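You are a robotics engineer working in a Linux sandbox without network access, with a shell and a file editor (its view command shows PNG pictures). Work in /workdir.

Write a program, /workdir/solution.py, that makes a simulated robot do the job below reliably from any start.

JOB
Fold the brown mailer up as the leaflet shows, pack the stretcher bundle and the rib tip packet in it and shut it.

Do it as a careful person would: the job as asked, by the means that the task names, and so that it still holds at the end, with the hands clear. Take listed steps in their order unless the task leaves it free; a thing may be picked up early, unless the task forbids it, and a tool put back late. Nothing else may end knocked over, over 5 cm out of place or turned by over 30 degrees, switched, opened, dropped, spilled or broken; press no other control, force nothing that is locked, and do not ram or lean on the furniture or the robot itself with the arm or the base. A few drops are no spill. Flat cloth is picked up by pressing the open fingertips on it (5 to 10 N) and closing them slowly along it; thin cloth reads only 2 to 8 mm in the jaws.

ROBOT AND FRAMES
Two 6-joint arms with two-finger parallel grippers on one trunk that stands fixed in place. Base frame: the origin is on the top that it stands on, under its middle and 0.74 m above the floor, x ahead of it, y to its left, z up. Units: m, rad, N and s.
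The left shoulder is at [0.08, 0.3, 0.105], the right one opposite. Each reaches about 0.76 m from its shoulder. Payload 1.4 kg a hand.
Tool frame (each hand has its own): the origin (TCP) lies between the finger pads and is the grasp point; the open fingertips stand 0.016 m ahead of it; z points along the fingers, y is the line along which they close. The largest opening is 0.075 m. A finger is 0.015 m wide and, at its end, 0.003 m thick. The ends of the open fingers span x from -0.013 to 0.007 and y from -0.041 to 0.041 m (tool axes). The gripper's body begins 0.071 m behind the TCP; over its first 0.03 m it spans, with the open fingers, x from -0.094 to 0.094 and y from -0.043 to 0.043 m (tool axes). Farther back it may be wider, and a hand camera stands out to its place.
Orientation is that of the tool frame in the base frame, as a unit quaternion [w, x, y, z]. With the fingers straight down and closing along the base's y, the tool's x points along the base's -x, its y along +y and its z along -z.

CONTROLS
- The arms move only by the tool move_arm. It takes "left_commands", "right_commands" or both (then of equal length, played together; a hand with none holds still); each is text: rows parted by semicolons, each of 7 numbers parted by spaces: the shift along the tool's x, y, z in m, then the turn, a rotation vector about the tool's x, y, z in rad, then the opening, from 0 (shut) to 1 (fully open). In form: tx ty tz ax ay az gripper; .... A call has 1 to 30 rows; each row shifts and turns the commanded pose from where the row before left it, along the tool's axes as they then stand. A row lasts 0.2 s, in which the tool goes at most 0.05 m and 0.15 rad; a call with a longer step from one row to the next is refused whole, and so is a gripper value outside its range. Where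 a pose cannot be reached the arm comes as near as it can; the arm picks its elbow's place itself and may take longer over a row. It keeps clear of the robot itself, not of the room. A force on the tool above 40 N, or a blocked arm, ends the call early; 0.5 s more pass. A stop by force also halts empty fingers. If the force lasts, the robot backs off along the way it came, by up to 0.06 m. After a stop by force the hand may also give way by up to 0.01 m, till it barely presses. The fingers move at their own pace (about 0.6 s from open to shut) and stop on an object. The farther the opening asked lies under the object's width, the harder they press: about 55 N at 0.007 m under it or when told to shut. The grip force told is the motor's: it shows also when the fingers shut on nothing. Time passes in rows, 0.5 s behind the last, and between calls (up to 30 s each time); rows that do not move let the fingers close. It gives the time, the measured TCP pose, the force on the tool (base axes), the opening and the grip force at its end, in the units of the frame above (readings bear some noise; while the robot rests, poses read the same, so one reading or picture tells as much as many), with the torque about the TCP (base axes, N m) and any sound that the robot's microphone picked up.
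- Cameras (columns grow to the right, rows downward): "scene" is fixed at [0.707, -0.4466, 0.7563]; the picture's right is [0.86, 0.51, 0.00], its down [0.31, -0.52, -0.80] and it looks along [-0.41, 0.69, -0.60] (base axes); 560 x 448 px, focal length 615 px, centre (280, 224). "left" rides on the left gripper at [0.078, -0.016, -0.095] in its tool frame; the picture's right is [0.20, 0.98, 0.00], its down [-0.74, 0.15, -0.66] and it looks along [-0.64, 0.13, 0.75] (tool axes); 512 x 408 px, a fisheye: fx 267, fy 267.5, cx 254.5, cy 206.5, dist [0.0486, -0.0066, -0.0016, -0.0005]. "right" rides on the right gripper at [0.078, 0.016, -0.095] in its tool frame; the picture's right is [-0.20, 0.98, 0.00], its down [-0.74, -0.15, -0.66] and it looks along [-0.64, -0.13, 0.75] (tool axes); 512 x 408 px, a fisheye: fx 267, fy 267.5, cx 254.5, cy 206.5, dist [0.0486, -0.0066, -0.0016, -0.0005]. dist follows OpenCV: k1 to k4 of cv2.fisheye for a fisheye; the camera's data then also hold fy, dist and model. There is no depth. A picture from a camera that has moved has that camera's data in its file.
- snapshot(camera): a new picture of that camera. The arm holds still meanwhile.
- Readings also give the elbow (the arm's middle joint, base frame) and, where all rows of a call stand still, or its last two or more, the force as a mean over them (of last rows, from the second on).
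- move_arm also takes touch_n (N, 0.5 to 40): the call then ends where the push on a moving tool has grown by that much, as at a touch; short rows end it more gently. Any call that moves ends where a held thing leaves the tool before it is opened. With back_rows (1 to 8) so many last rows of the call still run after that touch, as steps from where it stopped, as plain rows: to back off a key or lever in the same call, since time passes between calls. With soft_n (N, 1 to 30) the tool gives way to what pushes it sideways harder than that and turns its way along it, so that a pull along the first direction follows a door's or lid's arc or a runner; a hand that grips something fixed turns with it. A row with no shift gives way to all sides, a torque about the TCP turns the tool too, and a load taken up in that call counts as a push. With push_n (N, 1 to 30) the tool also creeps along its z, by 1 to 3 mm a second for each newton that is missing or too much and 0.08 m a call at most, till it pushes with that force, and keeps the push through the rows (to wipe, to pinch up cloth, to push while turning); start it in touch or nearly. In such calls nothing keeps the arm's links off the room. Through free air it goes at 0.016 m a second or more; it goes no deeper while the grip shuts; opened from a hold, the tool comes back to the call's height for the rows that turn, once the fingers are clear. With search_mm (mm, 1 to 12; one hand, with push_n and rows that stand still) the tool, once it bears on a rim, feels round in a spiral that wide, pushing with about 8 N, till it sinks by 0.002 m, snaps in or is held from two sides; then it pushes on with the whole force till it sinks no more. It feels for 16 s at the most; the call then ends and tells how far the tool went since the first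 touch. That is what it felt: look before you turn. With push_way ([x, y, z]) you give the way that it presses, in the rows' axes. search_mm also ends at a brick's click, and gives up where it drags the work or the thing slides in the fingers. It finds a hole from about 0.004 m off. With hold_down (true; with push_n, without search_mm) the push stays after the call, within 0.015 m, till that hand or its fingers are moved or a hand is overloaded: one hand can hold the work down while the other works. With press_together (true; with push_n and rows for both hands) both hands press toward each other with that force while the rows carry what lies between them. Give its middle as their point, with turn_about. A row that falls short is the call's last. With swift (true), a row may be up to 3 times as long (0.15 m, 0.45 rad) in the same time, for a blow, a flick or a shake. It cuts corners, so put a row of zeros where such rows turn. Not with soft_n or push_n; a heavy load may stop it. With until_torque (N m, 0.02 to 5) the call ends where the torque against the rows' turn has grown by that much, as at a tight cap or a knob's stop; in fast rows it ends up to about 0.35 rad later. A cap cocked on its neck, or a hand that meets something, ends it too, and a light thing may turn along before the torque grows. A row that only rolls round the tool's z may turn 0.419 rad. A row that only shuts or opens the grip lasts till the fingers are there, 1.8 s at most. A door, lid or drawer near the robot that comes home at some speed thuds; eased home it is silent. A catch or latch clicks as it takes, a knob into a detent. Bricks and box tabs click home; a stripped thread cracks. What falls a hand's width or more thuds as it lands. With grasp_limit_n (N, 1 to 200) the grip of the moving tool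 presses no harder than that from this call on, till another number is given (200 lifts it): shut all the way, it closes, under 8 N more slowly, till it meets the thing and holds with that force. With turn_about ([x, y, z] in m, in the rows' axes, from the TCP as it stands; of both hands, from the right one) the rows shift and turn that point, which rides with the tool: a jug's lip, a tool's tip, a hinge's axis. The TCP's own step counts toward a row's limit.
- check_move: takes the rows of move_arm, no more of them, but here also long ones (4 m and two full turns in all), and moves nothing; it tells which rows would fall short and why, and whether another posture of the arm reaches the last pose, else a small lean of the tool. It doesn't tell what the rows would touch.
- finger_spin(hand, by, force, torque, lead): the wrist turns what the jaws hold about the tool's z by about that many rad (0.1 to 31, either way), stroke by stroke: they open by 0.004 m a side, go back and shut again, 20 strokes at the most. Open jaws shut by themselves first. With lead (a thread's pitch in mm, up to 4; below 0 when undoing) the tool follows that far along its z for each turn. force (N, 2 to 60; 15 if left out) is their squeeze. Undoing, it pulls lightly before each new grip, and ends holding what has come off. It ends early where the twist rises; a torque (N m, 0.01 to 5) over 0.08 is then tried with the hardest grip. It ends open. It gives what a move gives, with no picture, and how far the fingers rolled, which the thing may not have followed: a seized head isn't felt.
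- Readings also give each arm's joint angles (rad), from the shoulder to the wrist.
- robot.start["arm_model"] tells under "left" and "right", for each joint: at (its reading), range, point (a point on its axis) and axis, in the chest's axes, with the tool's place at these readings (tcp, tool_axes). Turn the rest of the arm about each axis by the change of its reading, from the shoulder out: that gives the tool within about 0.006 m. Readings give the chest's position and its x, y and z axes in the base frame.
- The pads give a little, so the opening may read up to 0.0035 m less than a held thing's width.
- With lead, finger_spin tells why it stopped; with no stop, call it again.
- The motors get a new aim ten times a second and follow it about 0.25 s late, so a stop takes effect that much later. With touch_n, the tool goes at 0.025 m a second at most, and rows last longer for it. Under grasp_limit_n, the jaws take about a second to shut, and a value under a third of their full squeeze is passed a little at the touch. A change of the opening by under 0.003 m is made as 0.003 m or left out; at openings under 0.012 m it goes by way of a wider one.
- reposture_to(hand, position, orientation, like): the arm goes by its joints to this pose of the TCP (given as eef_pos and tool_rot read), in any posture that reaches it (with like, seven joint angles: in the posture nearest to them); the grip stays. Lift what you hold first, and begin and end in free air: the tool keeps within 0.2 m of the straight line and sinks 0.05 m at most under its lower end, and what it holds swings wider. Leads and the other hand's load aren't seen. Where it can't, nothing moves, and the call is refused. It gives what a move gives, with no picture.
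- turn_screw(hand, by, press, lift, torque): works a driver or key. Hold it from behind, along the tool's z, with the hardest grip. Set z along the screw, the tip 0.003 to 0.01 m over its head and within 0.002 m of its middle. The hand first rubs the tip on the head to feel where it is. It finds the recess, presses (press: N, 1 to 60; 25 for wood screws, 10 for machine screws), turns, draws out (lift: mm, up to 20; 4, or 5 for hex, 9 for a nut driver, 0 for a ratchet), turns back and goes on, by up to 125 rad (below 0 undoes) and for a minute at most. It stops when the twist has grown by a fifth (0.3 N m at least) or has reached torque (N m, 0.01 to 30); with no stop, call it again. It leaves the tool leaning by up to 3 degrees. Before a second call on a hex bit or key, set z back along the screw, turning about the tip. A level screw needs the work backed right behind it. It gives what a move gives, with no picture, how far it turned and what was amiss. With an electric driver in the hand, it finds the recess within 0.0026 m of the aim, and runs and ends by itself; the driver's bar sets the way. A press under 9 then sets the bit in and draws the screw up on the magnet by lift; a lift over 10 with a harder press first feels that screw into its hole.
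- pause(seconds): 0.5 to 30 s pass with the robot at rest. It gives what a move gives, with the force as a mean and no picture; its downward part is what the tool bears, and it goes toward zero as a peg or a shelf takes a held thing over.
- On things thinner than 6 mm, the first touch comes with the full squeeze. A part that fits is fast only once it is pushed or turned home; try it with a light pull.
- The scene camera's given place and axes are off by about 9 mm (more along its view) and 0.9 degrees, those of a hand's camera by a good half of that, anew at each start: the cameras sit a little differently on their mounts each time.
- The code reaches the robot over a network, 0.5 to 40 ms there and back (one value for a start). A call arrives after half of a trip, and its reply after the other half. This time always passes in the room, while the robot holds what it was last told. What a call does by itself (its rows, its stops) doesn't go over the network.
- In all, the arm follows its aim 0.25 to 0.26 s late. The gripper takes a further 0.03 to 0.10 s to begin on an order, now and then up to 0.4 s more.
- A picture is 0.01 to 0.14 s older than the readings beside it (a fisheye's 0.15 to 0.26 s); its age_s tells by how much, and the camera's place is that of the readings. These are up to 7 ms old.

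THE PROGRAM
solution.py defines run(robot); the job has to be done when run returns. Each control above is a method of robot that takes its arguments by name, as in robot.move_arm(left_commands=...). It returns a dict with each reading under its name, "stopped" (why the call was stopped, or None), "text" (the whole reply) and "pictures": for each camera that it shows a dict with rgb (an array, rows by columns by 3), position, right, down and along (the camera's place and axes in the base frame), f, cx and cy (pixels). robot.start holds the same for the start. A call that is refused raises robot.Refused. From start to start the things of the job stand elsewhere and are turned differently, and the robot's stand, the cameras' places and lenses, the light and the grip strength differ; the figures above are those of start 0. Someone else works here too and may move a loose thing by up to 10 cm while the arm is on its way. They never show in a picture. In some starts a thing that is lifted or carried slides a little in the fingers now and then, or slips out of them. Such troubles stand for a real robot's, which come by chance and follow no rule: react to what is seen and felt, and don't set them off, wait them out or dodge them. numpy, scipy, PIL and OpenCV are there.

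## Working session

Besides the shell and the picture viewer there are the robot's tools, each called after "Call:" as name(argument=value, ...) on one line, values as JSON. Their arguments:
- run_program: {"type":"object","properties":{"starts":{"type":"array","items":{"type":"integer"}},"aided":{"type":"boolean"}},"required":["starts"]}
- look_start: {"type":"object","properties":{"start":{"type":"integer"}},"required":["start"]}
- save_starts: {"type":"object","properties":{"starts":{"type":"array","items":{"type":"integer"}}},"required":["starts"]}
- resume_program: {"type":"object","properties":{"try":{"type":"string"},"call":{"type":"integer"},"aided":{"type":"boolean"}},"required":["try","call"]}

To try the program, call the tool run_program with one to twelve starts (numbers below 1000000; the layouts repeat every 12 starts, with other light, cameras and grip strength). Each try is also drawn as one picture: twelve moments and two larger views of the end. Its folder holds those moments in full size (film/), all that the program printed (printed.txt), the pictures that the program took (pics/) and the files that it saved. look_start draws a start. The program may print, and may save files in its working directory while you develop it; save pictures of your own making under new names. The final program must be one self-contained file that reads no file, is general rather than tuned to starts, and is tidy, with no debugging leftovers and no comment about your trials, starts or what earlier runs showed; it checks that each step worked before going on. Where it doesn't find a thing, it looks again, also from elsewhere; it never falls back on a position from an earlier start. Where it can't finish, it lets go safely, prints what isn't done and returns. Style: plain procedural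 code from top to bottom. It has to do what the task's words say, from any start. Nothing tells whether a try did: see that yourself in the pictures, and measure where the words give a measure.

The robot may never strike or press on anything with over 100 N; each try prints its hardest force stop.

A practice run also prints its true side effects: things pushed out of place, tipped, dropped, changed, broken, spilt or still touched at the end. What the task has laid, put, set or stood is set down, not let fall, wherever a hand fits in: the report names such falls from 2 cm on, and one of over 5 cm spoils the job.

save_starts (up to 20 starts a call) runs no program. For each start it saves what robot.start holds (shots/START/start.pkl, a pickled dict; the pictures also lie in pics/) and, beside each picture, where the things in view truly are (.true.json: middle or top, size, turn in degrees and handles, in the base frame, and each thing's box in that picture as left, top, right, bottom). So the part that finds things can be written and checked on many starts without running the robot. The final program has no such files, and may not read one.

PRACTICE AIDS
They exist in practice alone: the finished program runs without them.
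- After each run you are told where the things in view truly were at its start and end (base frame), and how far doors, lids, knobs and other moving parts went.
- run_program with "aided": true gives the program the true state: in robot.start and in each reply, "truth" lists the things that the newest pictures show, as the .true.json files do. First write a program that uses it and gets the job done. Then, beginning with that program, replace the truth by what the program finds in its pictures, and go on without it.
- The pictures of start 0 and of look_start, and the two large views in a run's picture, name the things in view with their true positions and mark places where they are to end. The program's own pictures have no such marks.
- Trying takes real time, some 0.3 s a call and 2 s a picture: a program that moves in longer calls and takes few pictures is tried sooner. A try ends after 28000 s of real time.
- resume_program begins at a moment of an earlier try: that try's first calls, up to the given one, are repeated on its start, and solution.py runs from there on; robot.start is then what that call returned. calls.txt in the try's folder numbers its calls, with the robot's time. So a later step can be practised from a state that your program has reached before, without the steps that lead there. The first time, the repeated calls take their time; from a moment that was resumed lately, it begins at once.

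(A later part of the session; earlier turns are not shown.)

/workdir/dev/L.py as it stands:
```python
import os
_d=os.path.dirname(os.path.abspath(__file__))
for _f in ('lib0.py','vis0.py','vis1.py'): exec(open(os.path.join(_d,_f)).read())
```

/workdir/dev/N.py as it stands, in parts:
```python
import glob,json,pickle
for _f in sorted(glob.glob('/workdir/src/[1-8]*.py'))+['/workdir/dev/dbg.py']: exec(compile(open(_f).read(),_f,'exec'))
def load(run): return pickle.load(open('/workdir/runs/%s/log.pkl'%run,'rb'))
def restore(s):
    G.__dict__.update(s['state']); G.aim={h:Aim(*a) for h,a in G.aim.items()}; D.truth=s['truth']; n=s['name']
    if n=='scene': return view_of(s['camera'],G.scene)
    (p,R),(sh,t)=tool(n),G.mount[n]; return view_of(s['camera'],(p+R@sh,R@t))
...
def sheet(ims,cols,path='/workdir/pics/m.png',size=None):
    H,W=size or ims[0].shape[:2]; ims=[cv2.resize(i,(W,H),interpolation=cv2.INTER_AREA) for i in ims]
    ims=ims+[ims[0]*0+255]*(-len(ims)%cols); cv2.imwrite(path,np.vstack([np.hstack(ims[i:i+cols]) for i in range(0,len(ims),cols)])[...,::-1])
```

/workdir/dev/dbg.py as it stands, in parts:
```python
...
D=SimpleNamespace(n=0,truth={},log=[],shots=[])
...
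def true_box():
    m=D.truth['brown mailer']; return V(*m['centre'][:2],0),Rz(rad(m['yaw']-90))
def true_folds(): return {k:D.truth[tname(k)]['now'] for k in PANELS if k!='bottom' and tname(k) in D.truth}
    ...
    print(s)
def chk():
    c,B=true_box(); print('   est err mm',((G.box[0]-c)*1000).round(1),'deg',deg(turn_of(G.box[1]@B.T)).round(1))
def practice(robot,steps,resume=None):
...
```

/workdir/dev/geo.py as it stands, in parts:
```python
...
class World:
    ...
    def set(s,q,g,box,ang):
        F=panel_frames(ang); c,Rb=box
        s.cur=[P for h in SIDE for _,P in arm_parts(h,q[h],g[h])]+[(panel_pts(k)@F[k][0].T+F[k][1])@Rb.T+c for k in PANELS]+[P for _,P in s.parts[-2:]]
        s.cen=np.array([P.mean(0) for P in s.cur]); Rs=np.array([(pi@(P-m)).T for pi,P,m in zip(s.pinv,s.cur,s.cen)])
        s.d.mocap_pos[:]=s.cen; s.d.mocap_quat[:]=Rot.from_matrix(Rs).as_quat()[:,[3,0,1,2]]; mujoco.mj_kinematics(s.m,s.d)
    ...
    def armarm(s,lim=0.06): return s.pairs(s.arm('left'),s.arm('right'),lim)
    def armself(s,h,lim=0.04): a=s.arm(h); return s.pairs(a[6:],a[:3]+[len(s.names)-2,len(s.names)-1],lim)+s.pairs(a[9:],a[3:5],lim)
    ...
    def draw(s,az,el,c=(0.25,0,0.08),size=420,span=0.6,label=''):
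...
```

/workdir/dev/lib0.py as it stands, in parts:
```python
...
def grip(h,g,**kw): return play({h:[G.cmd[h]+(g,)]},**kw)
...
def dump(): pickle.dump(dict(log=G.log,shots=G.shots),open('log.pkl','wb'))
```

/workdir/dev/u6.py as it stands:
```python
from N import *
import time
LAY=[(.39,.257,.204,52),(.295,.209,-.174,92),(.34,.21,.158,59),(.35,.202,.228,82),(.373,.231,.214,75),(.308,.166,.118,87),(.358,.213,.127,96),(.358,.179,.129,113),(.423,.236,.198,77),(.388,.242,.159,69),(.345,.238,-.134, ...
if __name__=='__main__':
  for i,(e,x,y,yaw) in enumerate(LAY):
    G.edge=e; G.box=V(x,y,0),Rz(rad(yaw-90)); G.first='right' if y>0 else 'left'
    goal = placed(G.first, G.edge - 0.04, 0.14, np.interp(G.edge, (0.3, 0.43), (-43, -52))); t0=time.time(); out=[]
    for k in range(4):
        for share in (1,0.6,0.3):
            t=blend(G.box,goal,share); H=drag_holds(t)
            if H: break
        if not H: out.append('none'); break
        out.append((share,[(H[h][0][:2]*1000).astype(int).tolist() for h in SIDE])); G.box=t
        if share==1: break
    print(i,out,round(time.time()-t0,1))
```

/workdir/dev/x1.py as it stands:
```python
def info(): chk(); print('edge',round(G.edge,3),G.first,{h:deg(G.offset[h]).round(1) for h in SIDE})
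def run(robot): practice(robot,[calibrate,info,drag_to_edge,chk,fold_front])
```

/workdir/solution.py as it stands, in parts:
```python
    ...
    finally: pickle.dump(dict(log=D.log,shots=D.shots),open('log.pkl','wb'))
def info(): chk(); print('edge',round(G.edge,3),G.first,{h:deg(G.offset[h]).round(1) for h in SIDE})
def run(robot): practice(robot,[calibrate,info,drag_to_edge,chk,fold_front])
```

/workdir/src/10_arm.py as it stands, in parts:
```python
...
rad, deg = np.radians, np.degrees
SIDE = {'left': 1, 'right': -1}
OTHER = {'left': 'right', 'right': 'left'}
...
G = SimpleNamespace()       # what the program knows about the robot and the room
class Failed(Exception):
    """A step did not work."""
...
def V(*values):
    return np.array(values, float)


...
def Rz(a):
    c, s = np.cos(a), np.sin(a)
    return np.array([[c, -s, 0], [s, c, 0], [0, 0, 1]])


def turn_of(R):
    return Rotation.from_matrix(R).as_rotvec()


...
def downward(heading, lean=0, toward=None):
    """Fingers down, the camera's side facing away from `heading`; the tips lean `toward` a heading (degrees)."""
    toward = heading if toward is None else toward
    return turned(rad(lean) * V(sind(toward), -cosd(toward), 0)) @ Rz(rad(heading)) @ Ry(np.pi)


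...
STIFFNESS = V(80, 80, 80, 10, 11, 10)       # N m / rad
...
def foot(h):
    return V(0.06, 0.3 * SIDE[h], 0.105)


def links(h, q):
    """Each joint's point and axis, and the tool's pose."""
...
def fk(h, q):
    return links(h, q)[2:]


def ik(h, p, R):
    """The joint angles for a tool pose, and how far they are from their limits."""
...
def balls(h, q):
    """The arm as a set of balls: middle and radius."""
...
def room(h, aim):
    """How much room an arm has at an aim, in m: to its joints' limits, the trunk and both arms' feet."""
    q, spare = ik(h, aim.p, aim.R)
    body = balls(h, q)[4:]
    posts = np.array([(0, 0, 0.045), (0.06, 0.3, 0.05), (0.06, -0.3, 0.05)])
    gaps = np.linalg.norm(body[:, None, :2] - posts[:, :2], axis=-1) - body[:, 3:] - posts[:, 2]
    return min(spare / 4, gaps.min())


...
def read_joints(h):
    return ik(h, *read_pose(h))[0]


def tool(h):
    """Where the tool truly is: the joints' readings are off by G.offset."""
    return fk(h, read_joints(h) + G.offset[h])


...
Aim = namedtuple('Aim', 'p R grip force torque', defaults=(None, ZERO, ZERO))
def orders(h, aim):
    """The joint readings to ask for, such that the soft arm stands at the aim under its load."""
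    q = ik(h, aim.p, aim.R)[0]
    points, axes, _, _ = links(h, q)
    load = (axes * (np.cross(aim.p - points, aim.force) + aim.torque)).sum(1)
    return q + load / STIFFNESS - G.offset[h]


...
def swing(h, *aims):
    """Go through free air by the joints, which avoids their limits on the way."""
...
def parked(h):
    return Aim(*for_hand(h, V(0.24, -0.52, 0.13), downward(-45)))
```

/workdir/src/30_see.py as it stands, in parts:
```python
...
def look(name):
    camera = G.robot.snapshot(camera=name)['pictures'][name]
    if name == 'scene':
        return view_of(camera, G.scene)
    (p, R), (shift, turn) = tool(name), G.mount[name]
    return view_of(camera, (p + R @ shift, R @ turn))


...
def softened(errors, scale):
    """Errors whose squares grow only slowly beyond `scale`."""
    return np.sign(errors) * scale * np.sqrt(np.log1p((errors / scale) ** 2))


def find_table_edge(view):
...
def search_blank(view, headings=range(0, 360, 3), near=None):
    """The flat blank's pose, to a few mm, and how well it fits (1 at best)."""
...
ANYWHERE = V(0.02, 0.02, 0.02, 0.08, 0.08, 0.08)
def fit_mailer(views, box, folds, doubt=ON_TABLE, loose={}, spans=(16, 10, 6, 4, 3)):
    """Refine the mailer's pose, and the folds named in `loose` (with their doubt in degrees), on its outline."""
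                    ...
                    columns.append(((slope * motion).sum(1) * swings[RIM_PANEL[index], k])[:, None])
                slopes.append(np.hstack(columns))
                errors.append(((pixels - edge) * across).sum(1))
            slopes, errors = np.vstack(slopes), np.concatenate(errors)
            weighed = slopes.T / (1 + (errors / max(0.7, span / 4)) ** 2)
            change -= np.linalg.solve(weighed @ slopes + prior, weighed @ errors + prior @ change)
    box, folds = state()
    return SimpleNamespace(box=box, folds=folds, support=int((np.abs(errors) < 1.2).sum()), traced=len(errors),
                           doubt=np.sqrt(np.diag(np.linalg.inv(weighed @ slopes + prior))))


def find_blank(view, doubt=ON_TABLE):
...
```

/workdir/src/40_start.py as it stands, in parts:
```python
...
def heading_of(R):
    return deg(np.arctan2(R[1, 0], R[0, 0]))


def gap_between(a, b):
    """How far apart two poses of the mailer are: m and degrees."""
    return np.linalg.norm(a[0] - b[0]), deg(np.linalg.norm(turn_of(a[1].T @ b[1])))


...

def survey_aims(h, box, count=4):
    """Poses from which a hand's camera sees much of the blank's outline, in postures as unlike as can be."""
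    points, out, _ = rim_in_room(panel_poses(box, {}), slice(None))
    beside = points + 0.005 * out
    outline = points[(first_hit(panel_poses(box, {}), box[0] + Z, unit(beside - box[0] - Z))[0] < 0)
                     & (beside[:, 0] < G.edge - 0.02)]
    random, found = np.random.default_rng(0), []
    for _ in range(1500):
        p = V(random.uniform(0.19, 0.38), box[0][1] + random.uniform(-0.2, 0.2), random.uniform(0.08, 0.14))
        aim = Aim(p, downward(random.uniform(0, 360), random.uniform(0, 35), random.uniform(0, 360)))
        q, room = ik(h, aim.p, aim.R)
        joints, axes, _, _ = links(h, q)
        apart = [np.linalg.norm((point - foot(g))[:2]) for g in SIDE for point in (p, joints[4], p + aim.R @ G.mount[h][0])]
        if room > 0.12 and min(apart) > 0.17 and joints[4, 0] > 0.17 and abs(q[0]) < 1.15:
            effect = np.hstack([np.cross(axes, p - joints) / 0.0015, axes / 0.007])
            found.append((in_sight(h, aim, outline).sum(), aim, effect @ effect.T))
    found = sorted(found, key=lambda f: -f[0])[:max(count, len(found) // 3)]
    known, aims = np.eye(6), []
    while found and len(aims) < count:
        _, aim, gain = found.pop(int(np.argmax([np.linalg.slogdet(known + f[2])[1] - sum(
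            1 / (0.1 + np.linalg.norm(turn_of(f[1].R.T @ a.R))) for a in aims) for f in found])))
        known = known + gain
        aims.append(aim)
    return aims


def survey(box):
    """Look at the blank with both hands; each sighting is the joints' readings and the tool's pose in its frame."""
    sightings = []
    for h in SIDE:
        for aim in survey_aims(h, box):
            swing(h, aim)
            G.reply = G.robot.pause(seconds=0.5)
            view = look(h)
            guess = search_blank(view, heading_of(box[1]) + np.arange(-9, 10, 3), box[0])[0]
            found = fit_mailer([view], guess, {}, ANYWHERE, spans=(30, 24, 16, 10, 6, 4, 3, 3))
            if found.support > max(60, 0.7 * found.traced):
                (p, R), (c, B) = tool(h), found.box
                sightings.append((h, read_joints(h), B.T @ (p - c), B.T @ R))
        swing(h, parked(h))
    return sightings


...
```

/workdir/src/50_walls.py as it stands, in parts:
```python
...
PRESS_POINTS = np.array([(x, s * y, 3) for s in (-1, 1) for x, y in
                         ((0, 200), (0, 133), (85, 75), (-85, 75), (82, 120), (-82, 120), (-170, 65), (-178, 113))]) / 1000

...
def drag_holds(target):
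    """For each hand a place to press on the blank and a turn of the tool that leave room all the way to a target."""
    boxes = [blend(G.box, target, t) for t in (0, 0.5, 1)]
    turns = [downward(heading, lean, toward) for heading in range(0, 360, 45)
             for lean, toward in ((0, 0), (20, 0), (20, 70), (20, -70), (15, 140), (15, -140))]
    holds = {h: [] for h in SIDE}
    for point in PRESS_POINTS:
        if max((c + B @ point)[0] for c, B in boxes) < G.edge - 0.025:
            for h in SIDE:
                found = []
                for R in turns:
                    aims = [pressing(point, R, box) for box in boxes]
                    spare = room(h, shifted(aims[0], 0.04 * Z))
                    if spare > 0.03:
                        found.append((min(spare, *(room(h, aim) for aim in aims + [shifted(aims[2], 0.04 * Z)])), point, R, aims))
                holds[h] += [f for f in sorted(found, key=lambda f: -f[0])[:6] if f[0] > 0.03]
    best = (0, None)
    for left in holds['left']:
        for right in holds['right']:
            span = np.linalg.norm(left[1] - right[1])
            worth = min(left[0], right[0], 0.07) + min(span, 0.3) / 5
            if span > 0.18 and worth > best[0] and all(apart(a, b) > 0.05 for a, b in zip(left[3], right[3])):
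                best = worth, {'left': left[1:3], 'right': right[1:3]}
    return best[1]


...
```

View /workdir/pics/m.png

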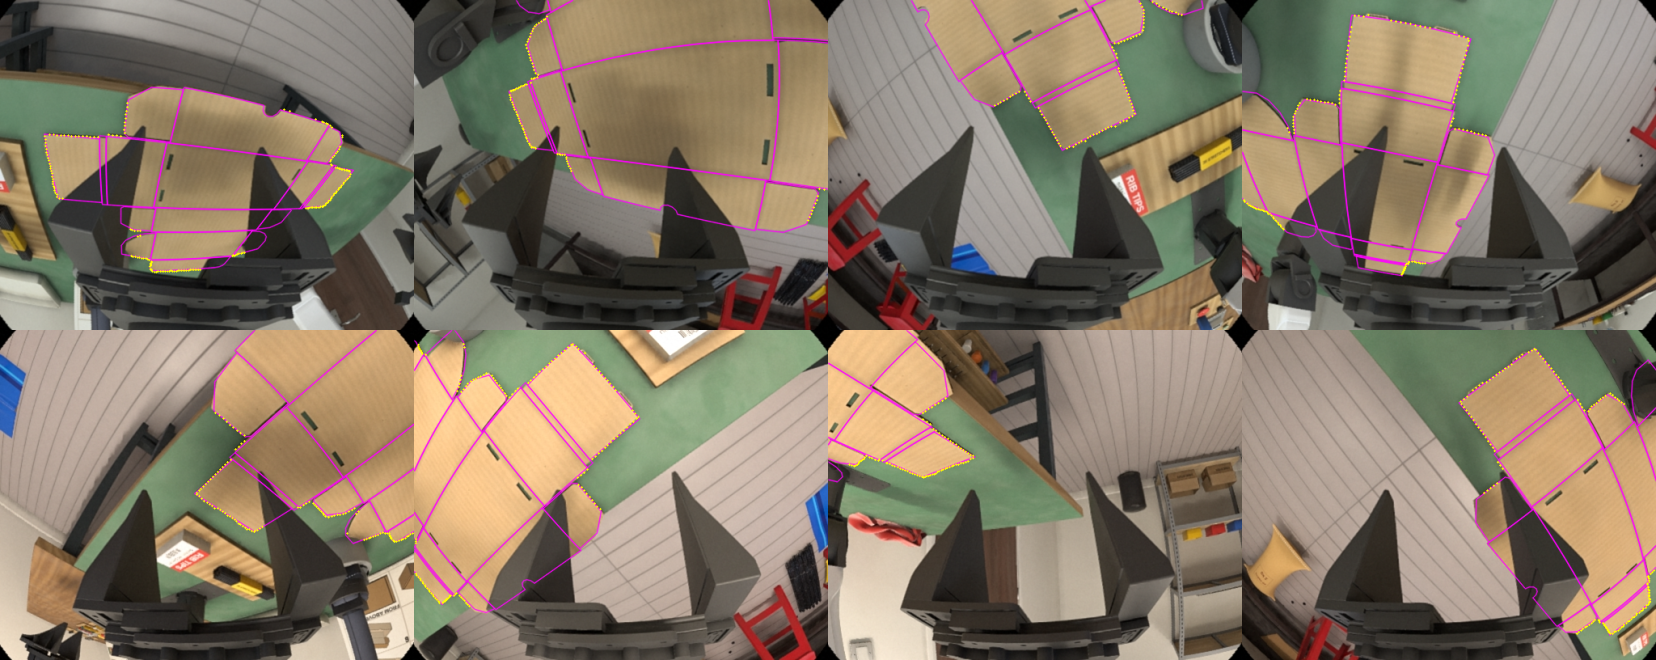

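```bash
cd /workdir; python3 - <<'E'
s=open('src/30_see.py').read()
s=s.replace("doubt=np.sqrt(np.diag(np.linalg.inv(weighed @ slopes + prior))))","spread=np.linalg.inv(weighed @ slopes + prior))")
open('src/30_see.py','w').write(s)
s=open('src/40_start.py').read()
a=s.index('def survey(box)')
s=s[:a]+'''def sighting(h, found):
    """A hand's joint readings, the mailer's pose in its tool frame, and the weights for that pose's errors."""
    (p, R), (c, B) = tool(h), found.box
    lever = np.eye(6)
    lever[:3, 3:] = np.cross(np.eye(3), c - p).T
    spread = 16 * found.spread[:6, :6] + lever @ np.diag([0.0015] * 3 + [0.008] * 3) ** 2 @ lever.T
    return h, read_joints(h), R.T @ (c - p), R.T @ B, np.linalg.inv(np.linalg.cholesky(spread))


def survey(box):
    """Look at the blank with both hands."""
    sightings = []
    for h in SIDE:
        for aim in survey_aims(h, box):
            swing(h, aim)
            G.reply = G.robot.pause(seconds=0.5)
            view = look(h)
            guess = search_blank(view, heading_of(box[1]) + np.arange(-9, 10, 3), box[0])[0]
            found = fit_mailer([view], guess, {}, ANYWHERE, spans=(30, 24, 16, 10, 6, 4, 3, 3))
            if found.support > max(60, 0.7 * found.traced):
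                sightings.append(sighting(h, found))
        swing(h, parked(h))
    return sightings


def agree(sightings, box, doubt=0.02):
    """The blank's pose and the joints' offsets with which all sightings agree best."""
    def unpacked(x):
        return (box[0] + V(x[0], x[1], 0), Rz(x[2]) @ box[1]), {'left': x[3:9], 'right': x[9:15]}

    def errors(x):
        (c, B), offset = unpacked(x)
        found = [x[:3] / doubt, x[3:] / 0.03]
        for h, q, point, axes, weights in sightings:
            p, R = fk(h, q + offset[h])
            found.append(softened(weights @ np.r_[p + R @ point - c, turn_of(R @ axes @ B.T)], 3))
        return np.concatenate(found)

    return unpacked(least_squares(errors, np.zeros(15), x_scale=0.01).x)


def calibrate():
    """Find the joints' offsets, the blank's pose and the scene camera's."""
    for _ in range(4):
        G.scene = None
        view = look('scene')
        before, G.edge = find_blank(view, ANYWHERE), find_table_edge(view)
        level = before[0] * [1, 1, 0], Rz(rad(heading_of(before[1])))
        sightings = survey(level)
        view = look('scene')
        after = find_blank(view, ANYWHERE)
        shift, turn = gap_between(before, after)
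        if shift < 0.004 and turn < 1 and all(sum(s[0] == h for s in sightings) >= 3 for h in SIDE):
            break
    else:
        raise Failed('the hands could not see the blank lying still')
    G.box, G.offset = agree(sightings, level)
    G.aim = {h: Aim(*fk(h, ik(h, *G.command[h])[0] + G.offset[h])) for h in SIDE}
    turn = G.box[1] @ after[1].T
    G.scene = view.p, view.R = G.box[0] + turn @ (view.p - after[0]), turn @ view.R
    G.edge = find_table_edge(view)
    G.first = 'right' if G.box[0][1] > 0 else 'left'


'''
s=s.replace("def survey_aims(h, box, count=4)","def survey_aims(h, box, count=6)").replace("[:max(count, len(found) // 3)]","[:max(count, len(found) // 4)]").replace("range(1500)","range(2500)")
s=s.replace('''        q, room = ik(h, aim.p, aim.R)
        joints, axes, _, _ = links(h, q)
        apart = [np.linalg.norm((point - foot(g))[:2]) for g in SIDE for point in (p, joints[4], p + aim.R @ G.mount[h][0])]
        if room > 0.12 and min(apart) > 0.17 and joints[4, 0] > 0.17 and abs(q[0]) < 1.15:
''','''        q = ik(h, aim.p, aim.R)[0]
        joints, axes, _, _ = links(h, q)
        if joints[4, 0] > 0.17 and abs(q[0]) < 1.15 and room(h, aim) > 0.035:
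''')
open('src/40_start.py','w').write(s)
E
cd dev; cat > u5.py <<'E'
from N import *
import sys
def sights(run,lo=0,hi=44):
    out=[]
    for s in load(run)['shots']:
        if s['name']=='scene' or not lo<=s['n']<=hi or s['tag']!='calibrate': continue
        v=restore(s); tb=true_box(); h=s['name']
        g,q=search_blank(v,heading_of(tb[1])+np.arange(-9,10,3),tb[0])
        f=fit_mailer([v],g,{},ANYWHERE,spans=(30, 24, 16, 10, 6, 4, 3, 3)); out.append(sighting(h,f))
    return out,tb
for run in sys.argv[1:]:
  S,tb=sights(run)
  for d in (0.0002,0.02):
    (c,B),off=agree(S,tb,d); print(run,((c-tb[0])*1000).round(1),round(heading_of(B@tb[1].T),1),{h:deg(off[h]).round(1) for h in off})
    print('  chi',[round(float(np.linalg.norm(w@np.r_[p+R@pt-c,turn_of(R@ax@B.T)])),1) for h,q,pt,ax,w in S for p,R in [fk(h,q+off[h])]])
E
python3 u5.py 018_start1
```

```text
018_start1 [-0.1  0.   0. ] -0.0 {'left': array([-0.3,  1.6, -0.8,  0.7,  1. , -3. ]), 'right': array([ 0.2,  1.3, -0.5,  0.5,  0.5, -3. ])}
  chi [1.1, 1.8, 2.7, 1.5, 2.8, 2.8, 2.9, 2.2]
018_start1 [-9.  -1.1  0. ] -0.3 {'left': array([ 0.7,  1.2, -0.2,  0.6,  1. , -2.3]), 'right': array([ 0.4, -0.3,  1.4,  0.3,  0.4, -2.6])}
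  chi [1.0, 2.1, 2.8, 1.4, 1.1, 2.5, 1.7, 1.0]
```

```bash
cd /workdir; dev/mk dev/x1.py
```

```text
(no output)
```

Call:
run_program(starts=[5], aided=true)

```text
start 5: the program ran to its end; ended at 107 s after 48 calls; force stops 0; side effects: none; picture: runs/019_start5/film.png
truly, at the start (base frame, m): brown mailer middle [0.166, 0.118, 0.002], turned 87.0 degrees; stretcher bundle middle [0.071, 0.634, 0.018], turned 77.0 degrees; brown mailer inside top [0.162, 0.118, 0.003], turned 87.0 degrees; rib tip packet middle [0.034, 0.496, 0.019], turned -12.0 degrees; brown mailer right front ear middle [0.258, 0.234, 0.002], turned to -0.0 degrees (shut 90.0, open 0.0); brown mailer right inner wall middle [0.178, 0.319, 0.002], turned to 0.0 degrees (shut 90.0, open 0.0); brown mailer right wall top middle [0.176, 0.285, 0.002], turned to 0.0 degrees (shut 90.0, open 0.0); brown mailer right outer wall middle [0.174, 0.25, 0.002], turned to -0.0 degrees (shut 90.0, open 0.0); brown mailer front wall middle [0.251, 0.113, 0.002], turned to 0.0 degrees (shut 90.0, open 0.0); brown mailer right back ear middle [0.09, 0.244, 0.002], turned to 0.0 degrees (shut 90.0, open 0.0); brown mailer left inner wall middle [0.154, -0.084, 0.002], turned to 0.0 degrees (shut 90.0, open 0.0); brown mailer left front ear middle [0.243, -0.008, 0.002], turned to -0.0 degrees (shut 90.0, open 0.0); brown mailer left wall top middle [0.156, -0.049, 0.002], turned to 0.0 degrees (shut 90.0, open 0.0); brown mailer back wall middle [0.081, 0.123, 0.002], turned to -0.0 degrees (shut 90.0, open 0.0); brown mailer left outer wall middle [0.158, -0.015, 0.002], turned to -0.0 degrees (shut 90.0, open 0.0); brown mailer right lid wing middle [0.004, 0.24, 0.002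], turned to 0.0 degrees (shut 90.0, open 0.0)
truly, at the end (base frame, m): brown mailer middle [0.166, 0.118, 0.002], turned 87.0 degrees; stretcher bundle middle [0.071, 0.634, 0.018], turned 77.0 degrees; brown mailer inside top [0.162, 0.118, 0.003], turned 87.0 degrees; rib tip packet middle [0.034, 0.496, 0.019], turned -12.0 degrees; brown mailer right back ear middle [0.09, 0.244, 0.002], turned to 0.0 degrees (shut 90.0, open 0.0); brown mailer back wall middle [0.081, 0.123, 0.002], turned to -0.0 degrees (shut 90.0, open 0.0); brown mailer right outer wall middle [0.174, 0.25, 0.002], turned to -0.0 degrees (shut 90.0, open 0.0); brown mailer right lid wing middle [0.004, 0.24, 0.002], turned to 0.0 degrees (shut 90.0, open 0.0); brown mailer lid middle [-0.003, 0.128, 0.002], turned to -0.0 degrees (shut 90.0, open 0.0); brown mailer right wall top middle [0.176, 0.285, 0.002], turned to 0.0 degrees (shut 90.0, open 0.0); brown mailer right inner wall middle [0.178, 0.319, 0.002], turned to 0.0 degrees (shut 90.0, open 0.0); brown mailer right front ear middle [0.258, 0.234, 0.002], turned to -0.0 degrees (shut 90.0, open 0.0); brown mailer front wall middle [0.251, 0.113, 0.002], turned to 0.0 degrees (shut 90.0, open 0.0); brown mailer left back ear middle [0.075, 0.002, 0.002], turned to 0.0 degrees (shut 90.0, open 0.0); brown mailer tuck flap middle [-0.083, 0.132, 0.002], turned to -0.0 degrees (shut 90.0, open 0.0); brown mailer left lid wing middle [-0.01, 0.015, 0.002], turned to 0.0 degrees (shut 90.0, open 0.0)
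truly, parts that move: brown mailer right front ear turns from 90 (shut) to 0 (open) degrees: -0 at the start, -0 to -0 on the way, -0 at the end; brown mailer right inner wall turns from 90 (shut) to 0 (open) degrees: 0 at the start, 0 to 0 on the way, 0 at the end; brown mailer right wall top turns from 90 (shut) to 0 (open) degrees: 0 at the start, 0 to 0 on the way, 0 at the end; brown mailer right outer wall turns from 90 (shut) to 0 (open) degrees: -0 at the start, -0 to -0 on the way, -0 at the end; brown mailer front wall turns from 90 (shut) to 0 (open) degrees: 0 at the start, 0 to 0 on the way, 0 at the end; brown mailer right back ear turns from 90 (shut) to 0 (open) degrees: 0 at the start, 0 to 0 on the way, 0 at the end; brown mailer left inner wall turns from 90 (shut) to 0 (open) degrees: 0 at the start, 0 to 0 on the way, 0 at the end; brown mailer left front ear turns from 90 (shut) to 0 (open) degrees: -0 at the start, -0 to -0 on the way, -0 at the end
47 == calibrate done box 166,118,2 th -3 tilt 0 |
   est err mm [-11.1   3.4   0. ] deg [ 0.   0.  -0.1]
edge 0.295 right {'left': array([-0.2, -0. ,  1.7,  1.1,  0.7, -2.7]), 'right': array([ 0.2,  0.6,  1.2,  0.6, -1.7, -1.4])}
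47 == info done box 166,118,2 th -3 tilt 0 |
drag 0.102 39.9
  ! 48 left hand out of reach, approached as far as the arm can row 23 (row 23: the arm would meet the robot's body; short by 0.013 m and 0.035 rad)
 last):
  File "solution.py", line 874, in practice
    D.tag=getattr(step,'__name__',''); step()
                                       ~~~~^^
  File "solution.py", line 788, in drag_to_edge
    drag(holds, target)
    ~~~~^^^^^^^^^^^^^^^
  File "solution.py", line 762, in drag
    swing(h, shifted(pressing(*holds[h], G.box), 0.04 * Z))
    ~~~~~^^^^^^^^^^^^^^^^^^^^^^^^^^^^^^^^^^^^^^^^^^^^^^^^^^
  File "solution.py", line 256, in swing
    play({h: track})
    ~~~~^^^^^^^^^^^^
  File "solution.py", line 226, in play
    raise Failed('a move ended early: %s' % trouble)
<run_path>.Failed: a move ended early: row 23 (row 23: the arm would meet the robot's body; short by 0.013 m and 0.035 rad)

48 FAILED box 166,118,2 th -3 tilt 0 | | l tip [-85  73  49] err [0 0 0] 0deg w0.0 | r tip [ 107 -620  105] err [ 3  2 -3] 1deg w74.9
```

```bash
cd /workdir/dev; cat > u8.py <<'E'
from N import *
import N,importlib.util,sys
L=load('019_start5')['log']; e=L[-1]; G.reply=e['r']; q=read_joints('left'); print(deg(q).round())
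print(fk('left',q)); b=balls('left',q); print((b*1000).round())
import geo
w=geo.World(); w.set({h:read_joints(h) for h in SIDE},{'left':0,'right':1},(V(0.166,0.118,0),Rz(0)),{}); print(w.armself('left',0.07)[:8])
geo.sheet([w.draw(180,20,(0.1,0.2,0.15)),w.draw(90,10,(0.1,0.2,0.15)),w.draw(180,89,(0.1,0.2,0.15))],3)
E
python3 u8.py; cat > u9.py <<'E'
from N import *
import sys
exec(open('u5.py').read().split('for run in')[0])
runs=sys.argv[1:]; data=[sights(r,0,50) for r in runs]
def grav(h,q):
    P,A,p,R=links(h,q); ms=[(1.47,(P[1]+P[2])/2,2),(0.98,(P[2]+P[3])/2,3),(0.46,P[3],3),(0.4,P[4],4),(0.75,p+R@V(-0.04,0,-0.1),6)]
    return np.array([sum(A[j]@np.cross(c-P[j],-9.81*m*Z) for m,c,k in ms if k>j) for j in range(6)])
def model(kind):
  def errors(x):
    g=x[:12]; out=[g/0.02]
    for i,(S,tb) in enumerate(data):
        o=x[12+12*i:24+12*i]; off={'left':o[:6],'right':o[6:]}; out.append(o/0.03); c,B=tb
        for h,q,pt,ax,w in S:
            qq=q+off[h]
            if 'g' in kind: qq=qq+g[:6]*grav(h,q)/STIFFNESS*20
            p,R=fk(h,qq)
            if 'x' in kind: p=p+g[6:9]*[1,SIDE[h],1]
            if 't' in kind: p=p+R@(g[9:12]*[1,SIDE[h],1])
            out.append(softened(w@np.r_[p+R@pt-c,turn_of(R@ax@B.T)],3))
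    return np.concatenate(out)
  r=least_squares(errors,np.zeros(12+12*len(data)),x_scale=0.01); print(kind,round(r.cost,1),(r.x[:6]*20).round(2),(r.x[6:12]*1000).round(1)); return r.x
for k in ('-','g','x','t','gx','gt'): x=model(k); print('    ',deg(x[12:]).round(1).tolist())
E
python3 u9.py 018_start1 019_start5
```

```text
[ 70. -15. 132.  77.  99.  76.]
(array([0.0886, 0.1755, 0.0663]), array([[-0.99293101, -0.09795027,  0.06703544],
       [-0.07603961,  0.95860763,  0.27438911],
       [-0.09113718,  0.26735211, -0.95927935]]))
[[ 43. 347. 359.  50.]
 [ 64. 290. 345.  50.]
 [ 85. 232. 331.  50.]
 [106. 174. 316.  50.]
 [127. 117. 302.  42.]
 [144.  71. 214.  43.]
 [121. 132. 233.  40.]
 [124. 145. 190.  36.]
 [152. 157. 154.  46.]
 [103. 154. 150.  46.]
 [ -2. 140. 159.  22.]
 [ 46. 143. 169.  15.]
 [110. 165. 112.  32.]
 [ 91. 174.  71.  18.]]
[(55, 'L.plate', 'L.sh'), (61, 'L.plate', 'L.upper'), (63, 'L.f1+', 'L.sh'), (70, 'L.f0+', 'L.sh')]
- 63.1 [0. 0. 0. 0. 0. 0.] [0. 0. 0. 0. 0. 0.]
     [-0.3, 1.6, -0.8, 0.7, 1.0, -3.0, 0.1, 1.3, -0.5, 0.5, 0.5, -3.0, -1.0, 1.7, -0.4, 1.1, 0.7, -3.3, -1.3, 1.4, 0.1, 1.3, -1.6, -3.0]
g 55.7 [ 0.    0.09  0.02  0.22  0.27 -0.  ] [-0.  0. -0.  0.  0. -0.]
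     [-0.4, 0.9, -0.8, 0.3, 0.8, -3.1, 0.2, 0.6, -0.6, 0.8, 0.5, -3.1, -0.9, 1.2, -0.5, 1.2, 0.6, -3.4, -1.3, 0.8, 0.0, 1.1, -1.8, -3.0]
x 36.5 [0. 0. 0. 0. 0. 0.] [10.8 -2.8 -2.3  0.  -0.  -0. ]
     [0.7, 0.2, 0.6, 0.9, 1.1, -2.1, 0.6, -0.9, 1.6, 0.6, 0.7, -2.7, -0.2, -0.1, 1.1, 1.6, 0.7, -2.7, -0.3, -0.4, 1.9, 1.1, -1.6, -2.0]
t 52.6 [0. 0. 0. 0. 0. 0.] [ 0.   0.   0.   1.5 -0.3 -6.3]
     [-0.2, 2.1, -0.3, -0.4, 1.0, -2.9, 0.2, 1.4, 0.4, -0.5, 0.7, -3.0, -0.7, 1.7, 0.7, -0.1, 0.9, -3.1, -0.9, 1.8, 0.7, 0.2, -1.5, -2.6]
gx 28.4 [0.   0.1  0.55 0.1  0.25 0.01] [10.6 -3.8  1.5  0.  -0.   0. ]
     [0.6, -0.7, -0.4, -0.3, 1.0, -2.2, 0.6, -1.6, 0.5, -0.1, 0.8, -2.8, -0.2, -0.6, 0.0, 0.8, 0.6, -2.7, -0.4, -1.1, 0.9, 0.1, -1.8, -2.2]
gt 48.0 [ 0.    0.08  0.12  0.2   0.07 -0.  ] [-0.  -0.   0.   1.7  0.1 -5.1]
     [-0.2, 1.4, -0.8, -0.5, 1.0, -3.0, 0.2, 0.8, -0.2, -0.1, 0.7, -3.0, -0.7, 1.3, 0.0, 0.1, 0.8, -3.1, -0.9, 1.2, 0.2, 0.2, -1.5, -2.7]
```

View /workdir/pics/m.png

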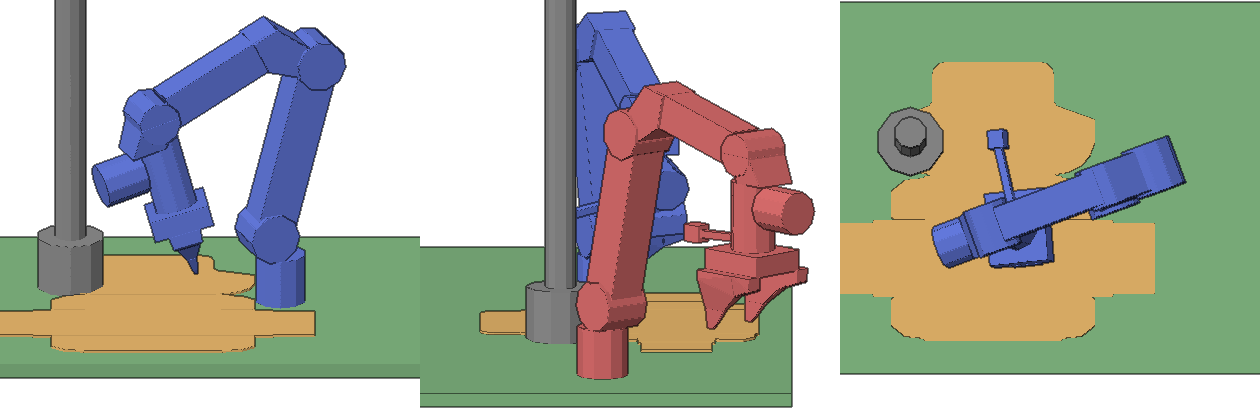

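```bash
cd /workdir; cat > dev/x2.py <<'E'
def probe(h,aim,out):
    a,b=ik(h,*G.command[h])[0],ik(h,aim.p,aim.R)[0]
    p,R=G.command[h]; rows=[]; qs=[]
    for i in range(30):
        q=a+(b-a)*(1-(1-(i+1)/30)**1.6); p2,R2=fk(h,q); qs.append(q)
        rows.append(' '.join('%.6f'%v for v in [*R.T@(p2-p),*turn_of(R.T@R2),G.grip[h]])); p,R=p2,R2
    try: r=G.robot.r.check_move(**{h+'_commands':';'.join(rows)})
    except Exception as e: out.append(dict(h=h,qs=qs,text='EXC '+str(e))); return
    out.append(dict(h=h,qs=qs,text=r['text'],other=ik(OTHER[h],*G.command[OTHER[h]])[0]))
def run(robot):
    def body():
        rnd=np.random.default_rng(1); out=[]
        def rand(h,lo,hi):
            while 1:
                aim=Aim(rnd.uniform(lo,hi),downward(rnd.uniform(0,360),rnd.uniform(0,70),rnd.uniform(0,360)))
                if ik(h,aim.p,aim.R)[1]>0.08: return aim
        for i in range(160): probe('left',rand('left',(0.0,0.0,0.0),(0.17,0.4,0.15)),out)
        for k in range(5):
            while 1:
                a=rand('right',(0.22,0.0,0.09),(0.3,0.15,0.14))
                if room('right',a)>0.04 and apart(G.aim['left'],a)>0.08: break
            swing('right',a)
            for i in range(30): probe('left',rand('left',a.p-0.04,a.p+0.04),out)
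            swing('right',parked('right'))
        pickle.dump(out,open('probe.pkl','wb')); print(out[0]['text'][:600])
    practice(robot,[body])
E
dev/mk dev/x2.py
```

```text
(no output)
```

Call:
run_program(starts=[5], aided=true)

```text
start 5: the program ran to its end; ended at 57 s after 324 calls; force stops 0; side effects: none; picture: runs/020_start5/film.png
truly, at the start (base frame, m): brown mailer middle [0.166, 0.118, 0.002], turned 87.0 degrees; stretcher bundle middle [0.071, 0.634, 0.018], turned 77.0 degrees; brown mailer inside top [0.162, 0.118, 0.003], turned 87.0 degrees; rib tip packet middle [0.034, 0.496, 0.019], turned -12.0 degrees; brown mailer right front ear middle [0.258, 0.234, 0.002], turned to -0.0 degrees (shut 90.0, open 0.0); brown mailer right inner wall middle [0.178, 0.319, 0.002], turned to 0.0 degrees (shut 90.0, open 0.0); brown mailer right wall top middle [0.176, 0.285, 0.002], turned to 0.0 degrees (shut 90.0, open 0.0); brown mailer right outer wall middle [0.174, 0.25, 0.002], turned to -0.0 degrees (shut 90.0, open 0.0); brown mailer front wall middle [0.251, 0.113, 0.002], turned to 0.0 degrees (shut 90.0, open 0.0); brown mailer right back ear middle [0.09, 0.244, 0.002], turned to 0.0 degrees (shut 90.0, open 0.0); brown mailer left inner wall middle [0.154, -0.084, 0.002], turned to 0.0 degrees (shut 90.0, open 0.0); brown mailer left front ear middle [0.243, -0.008, 0.002], turned to -0.0 degrees (shut 90.0, open 0.0); brown mailer left wall top middle [0.156, -0.049, 0.002], turned to 0.0 degrees (shut 90.0, open 0.0); brown mailer back wall middle [0.081, 0.123, 0.002], turned to -0.0 degrees (shut 90.0, open 0.0); brown mailer left outer wall middle [0.158, -0.015, 0.002], turned to -0.0 degrees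 (shut 90.0, open 0.0); brown mailer right lid wing middle [0.004, 0.24, 0.002], turned to 0.0 degrees (shut 90.0, open 0.0)
truly, at the end (base frame, m): brown mailer middle [0.166, 0.118, 0.002], turned 87.0 degrees; stretcher bundle middle [0.071, 0.634, 0.018], turned 77.0 degrees; brown mailer inside top [0.162, 0.118, 0.003], turned 87.0 degrees; rib tip packet middle [0.034, 0.496, 0.019], turned -12.0 degrees; goods board middle [0.059, 0.59, 0.005], turned -15.0 degrees; brown mailer right inner wall middle [0.178, 0.319, 0.002], turned to 0.0 degrees (shut 90.0, open 0.0); brown mailer right wall top middle [0.176, 0.285, 0.002], turned to 0.0 degrees (shut 90.0, open 0.0); brown mailer right outer wall middle [0.174, 0.25, 0.002], turned to -0.0 degrees (shut 90.0, open 0.0); brown mailer right front ear middle [0.258, 0.234, 0.002], turned to -0.0 degrees (shut 90.0, open 0.0); brown mailer right back ear middle [0.09, 0.244, 0.002], turned to 0.0 degrees (shut 90.0, open 0.0); brown mailer right lid wing middle [0.004, 0.24, 0.002], turned to 0.0 degrees (shut 90.0, open 0.0); brown mailer front wall middle [0.251, 0.113, 0.002], turned to 0.0 degrees (shut 90.0, open 0.0); brown mailer back wall middle [0.081, 0.123, 0.002], turned to -0.0 degrees (shut 90.0, open 0.0)
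truly, parts that move: brown mailer right front ear turns from 90 (shut) to 0 (open) degrees: -0 at the start, -0 to -0 on the way, -0 at the end; brown mailer right inner wall turns from 90 (shut) to 0 (open) degrees: 0 at the start, 0 to 0 on the way, 0 at the end; brown mailer right wall top turns from 90 (shut) to 0 (open) degrees: 0 at the start, 0 to 0 on the way, 0 at the end; brown mailer right outer wall turns from 90 (shut) to 0 (open) degrees: -0 at the start, -0 to -0 on the way, -0 at the end; brown mailer front wall turns from 90 (shut) to 0 (open) degrees: 0 at the start, 0 to 0 on the way, 0 at the end; brown mailer right back ear turns from 90 (shut) to 0 (open) degrees: 0 at the start, 0 to 0 on the way, 0 at the end; brown mailer left inner wall turns from 90 (shut) to 0 (open) degrees: 0 at the start, 0 to 0 on the way, 0 at the end; brown mailer left front ear turns from 90 (shut) to 0 (open) degrees: -0 at the start, -0 to -0 on the way, -0 at the end
left hand would fall short: row 21, 22, 23, 24, 25, 26, 27, 28 (row 21: the arm would meet the robot's body; short by 0.007 m and 0.035 rad; no clear posture reaches the last pose from here)
14 == body done box 166,118,2 th -3 tilt 0 |
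```

```bash
cd /workdir/dev; cat > u10.py <<'E'
from N import *
import re,collections,geo
P=pickle.load(open('../runs/020_start5/probe.pkl','rb')); w=geo.World(); cnt=collections.Counter(); rows=[]
for e in P:
    m=re.search(r'\(row (\d+): ([^;]*); short by ([\d.]+) m and ([\d.]+)',e['text']); why=m.group(2) if m else e['text'][:30]; cnt[why]+=1
    k=int(m.group(1))-1 if m else 30
    rows.append((e,k,why))
print(cnt)
for key in ('body','other arm'):
  out=[];ok=[]
  for e,k,why in rows:
    def d(q):
        w.set({'left':q,'right':e['other']},{'left':1,'right':1},(V(1,1,0),Rz(0)),{}); r=w.armself('left',0.15) if key=='body' else w.armarm(0.15); return r[0] if r else (150,'','')
    def mine(q): a=Aim(*fk('left',q)); return round(1000*(room('left',a) if key=='body' else apart(a,Aim(*fk('right',e['other'])))))
    if key in why: q=e['qs'][k]; out.append((d(q),mine(q),(fk('left',q)[0]*1000).round().astype(int).tolist()))
    if k>0: q=e['qs'][k-1]; ok.append((d(q)[0],mine(q)))
  out.sort(reverse=True); print(key,len(out)); [print('  ',o) for o in out[:14]]
  print('  fail geo',np.percentile([o[0][0] for o in out],[0,25,50,75,100]),'mine',np.percentile([o[1] for o in out],[0,25,50,75,100]),'ok',np.percentile(ok,[0,10,25],axis=0).T)
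pickle.dump(rows,open('probe_rows.pkl','wb'))
E
python3 u10.py
```

```text
Counter({'every row is in reach': 119, 'the arm would meet the other arm': 96, "the arm would meet the robot's body": 95})
body 95
   ((62, 'L.f0-', 'L.sh'), 43, [69, 423, 14])
   ((52, 'L.f0+', 'L.sh'), 32, [112, 427, 41])
   ((37, 'L.f1+', 'L.sh'), 10, [64, 426, 67])
   ((30, 'L.cam', 'L.sh'), 21, [128, 374, 8])
   ((28, 'L.f1+', 'L.sh'), 59, [153, 396, 23])
   ((25, 'L.f2+', 'L.sh'), 49, [126, 180, 24])
   ((21, 'L.f1+', 'L.sh'), 10, [119, 251, 43])
   ((21, 'L.cam', 'L.upper'), 38, [131, 201, 50])
   ((15, 'L.j5', 'pole'), -16, [166, 133, 36])
   ((15, 'L.cam', 'L.upper'), 18, [60, 418, 66])
   ((15, 'L.cam', 'L.sh'), 0, [91, 354, 1])
   ((13, 'L.cam', 'L.upper'), -18, [120, 248, 67])
   ((8, 'L.f1-', 'L.sh'), 17, [175, 271, 68])
   ((8, 'L.f1-', 'L.sh'), 15, [117, 388, 40])
  fail geo [-111.    -7.5    0.     0.    62. ] mine [-84.  -41.5  -3.   20.5  64. ] ok [[-46.   0.   0.]
 [-76. -33.   8.]]
other arm 96
   ((0, 'L.j6', 'R.j6'), -15, [377, 267, 94])
   ((-2, 'L.j6', 'R.j5'), -17, [349, 200, 118])
   ((-2, 'L.j5', 'R.cam'), -2, [315, 64, 76])
   ((-4, 'L.j4', 'R.j5'), -11, [354, 274, 88])
   ((-6, 'L.j4', 'R.j5'), -23, [362, 264, 91])
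   ((-6, 'L.j4', 'R.j5'), -27, [369, 207, 82])
   ((-6, 'L.f1-', 'R.f1-'), 3, [326, 179, 146])
   ((-7, 'L.j4', 'R.j5'), -15, [329, 315, 81])
   ((-8, 'L.stick', 'R.f2-'), -25, [362, 169, 77])
   ((-8, 'L.plate', 'R.f2-'), -10, [369, 231, 81])
   ((-9, 'L.j5', 'R.j5'), -19, [295, 198, 106])
   ((-9, 'L.j4', 'R.j5'), -19, [379, 271, 84])
   ((-9, 'L.j4', 'R.j5'), -20, [346, 286, 81])
   ((-10, 'L.j6', 'R.j5'), -15, [358, 272, 120])
  fail geo [-40.   -29.25 -23.5  -17.     0.  ] mine [-62.   -39.   -29.5  -20.75   3.  ] ok [[-44.  -27.1 -16. ]
 [-62.  -28.  -13. ]]
```

```bash
cd /workdir/dev; cat > u11.py <<'E'
from N import *
rows=pickle.load(open('probe_rows.pkl','rb'))
F=[e['qs'][k] for e,k,why in rows if 'body' in why]; O=[q for e,k,why in rows[:160] for q in e['qs'][max(0,k-6):k]]
def feat(q):
    b=balls('left',q)[4:]; p=fk('left',q)[0]
    return [1000*(np.linalg.norm(b[:,:2]-c,axis=1)-b[:,3]).min() for c in ((0,0),(0.06,0.3))]+[1000*np.linalg.norm(p[:2]-(0.06,0.3)),*deg(q)]
f=np.array([feat(q) for q in F]); o=np.array([feat(q) for q in O])
np.set_printoptions(suppress=True,linewidth=150)
a=f[f[:,0]>45]; print(a[np.argsort(-a[:,1])][:14].round())
a=f[f[:,1]>120]; print(a[np.argsort(-a[:,0])][:5].round())
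print('ok near pole',np.sort(o[:,0])[:10].round(),'ok near foot',np.sort(o[:,1])[:30:3].round(),np.sort(o[:,2])[:30:3].round())
E
python3 u11.py
```

```text
[[ 45. 161. 183.  83.  22. 113.  76.  95. -28.]
 [426. 121. 137. -80.   8. 126.  81.  95.  85.]
 [ 60. 117. 231.  80.   3. 128.  44.  86.   0.]
 [132. 114. 150.  64. -18. 140.  61.  91.  60.]
 [ 82. 111. 139.  78.  10. 138.  69. 114. -55.]
 [410. 111. 123. -99.  27. 123.  78.  68. -60.]
 [401. 109. 134. -84.   1. 141.  62.  72.  44.]
 [133. 108. 121.  57.  14. 124.  81.  79. -54.]
 [ 82. 107. 121.  71.  -2. 131.  75.  71. -57.]
 [ 89. 106. 147.  78. -20. 144.  57.  97. -58.]
 [125.  99. 137.  37. -13. 142.  66.  85.  92.]
 [100.  98. 136.  75. -18. 143.  65.  97. -75.]
 [127.  91. 139.  59.  14. 124.  78.  66.  -1.]
 [359.  89. 113. -25. -18. 143.  66.  88. -62.]]
[[426. 121. 137. -80.   8. 126.  81.  95.  85.]
 [ 45. 161. 183.  83.  22. 113.  76.  95. -28.]
 [ 40. 149. 306.  86.  -9. 145.  10. 108. -54.]
 [ 38. 147. 219.  87.   5. 128.  51. 103. -33.]
 [ 33. 175. 247.  87.  14. 115.  61. 112. -28.]]
ok near pole [-31. -30. -24. -18. -17. -17. -16. -14. -13. -11.] ok near foot [-25. -21. -19. -16. -13.  -2.   2.   8.   9.  11.] [60. 71. 73. 75. 77. 80. 84. 85. 88. 91.]
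```

```bash
cd /workdir; sed -i 's/posts = np.array(\[(0, 0, 0.045), (0.06, 0.3, 0.05), (0.06, -0.3, 0.05)\])/posts = np.array([(0, 0, 0.045), (*foot(h)[:2], 0.095), (*foot(OTHER[h])[:2], 0.05)])/' src/10_arm.py; sed -i 's/apart(a, b) > 0.05/apart(a, b) > 0.035/' src/50_walls.py; cd dev; python3 u6.py
cd ..; python3 - <<'E'
s=open('dev/dbg.py').read()
s=s.replace("m=D.truth['brown mailer']; return V(*m['centre'][:2],0),Rz(rad(m['yaw']-90))","m=D.truth['brown mailer']; return V(*m['centre'][:2],0)+getattr(G,'dbg_shift',0),Rz(rad(m['yaw']-90))")
s=s.replace("def chk():","def info():\n    chk(); G.dbg_shift=G.box[0]-true_box()[0]; print('edge',round(G.edge,3),G.first,[deg(G.offset[h]).round(1).tolist() for h in SIDE])\ndef chk():")
open('dev/dbg.py','w').write(s)
E
cat > dev/x1.py <<'E'
def run(robot): practice(robot,[calibrate,info,drag_to_edge,chk,fold_front])
E
```

```text
0 [(1, [[-85, 75], [0, -200]])] 0.3
1 [(0.3, [[0, 200], [0, -133]]), 'none'] 1.3
2 [(0.3, [[0, 133], [0, -133]]), (1, [[-85, 75], [0, -200]])] 1.0
3 [(0.3, [[0, 200], [0, -200]]), (0.6, [[-82, 120], [0, -200]]), (1, [[-85, 75], [0, -200]])] 1.7
4 [(0.3, [[0, 200], [0, -200]]), (1, [[-85, 75], [0, -200]])] 1.2
5 ['none'] 0.7
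6 [(0.3, [[0, 133], [0, -200]]), (0.3, [[0, 133], [0, -200]]), (1, [[-85, 75], [0, -200]])] 2.1
7 [(0.3, [[85, 75], [0, -200]]), (0.3, [[0, 133], [0, -200]]), (1, [[-85, 75], [0, -200]])] 2.1
8 [(0.3, [[0, 200], [0, -200]]), (1, [[-85, 75], [0, -200]])] 1.2
9 [(0.6, [[-82, 120], [0, -200]]), (1, [[-85, 75], [0, -200]])] 0.8
10 [(1, [[0, 200], [-85, -75]])] 0.3
11 [(0.3, [[0, 133], [0, -200]]), (1, [[-85, 75], [0, -200]])] 1.2
```

```bash
cd /workdir; python3 - <<'E'
s=open('src/50_walls.py').read()
s=s.replace("((0, 200), (0, 133), (85, 75), (-85, 75), (82, 120), (-82, 120), (-170, 65), (-178, 113))]) / 1000","((0, 200), (0, 133), (0, 75), (-35, 85), (85, 75), (-85, 75), (-85, 30), (82, 120), (-82, 120),\n                          (-170, 65), (-178, 113))]) / 1000")
open('src/50_walls.py','w').write(s)
E
cd dev; python3 u6.py
```

```text
0 [(1, [[-85, 75], [0, -200]])] 0.3
1 [(0.3, [[0, 200], [0, -75]]), (0.6, [[0, 200], [-35, -85]]), (1, [[0, 200], [-85, -75]])] 1.9
2 [(0.6, [[0, 75], [82, -120]]), (1, [[-85, 75], [0, -200]])] 1.0
3 [(0.6, [[0, 75], [0, -200]]), (1, [[-85, 75], [0, -200]])] 1.0
4 [(0.6, [[0, 75], [0, -200]]), (1, [[-85, 75], [0, -200]])] 1.1
5 [(0.6, [[0, 75], [0, -200]]), (1, [[-85, 75], [0, -200]])] 1.0
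6 [(1, [[-85, 30], [0, -200]])] 0.4
7 [(1, [[-85, 30], [0, -200]])] 0.4
8 [(0.6, [[0, 75], [0, -200]]), (1, [[-85, 75], [0, -200]])] 1.4
9 [(1, [[-85, -30], [0, -200]])] 0.4
10 [(1, [[0, 200], [-85, 30]])] 0.4
11 [(1, [[-85, -30], [82, -120]])] 0.4
```

```bash
cd /workdir; dev/mk dev/x1.py
```

```text
(no output)
```

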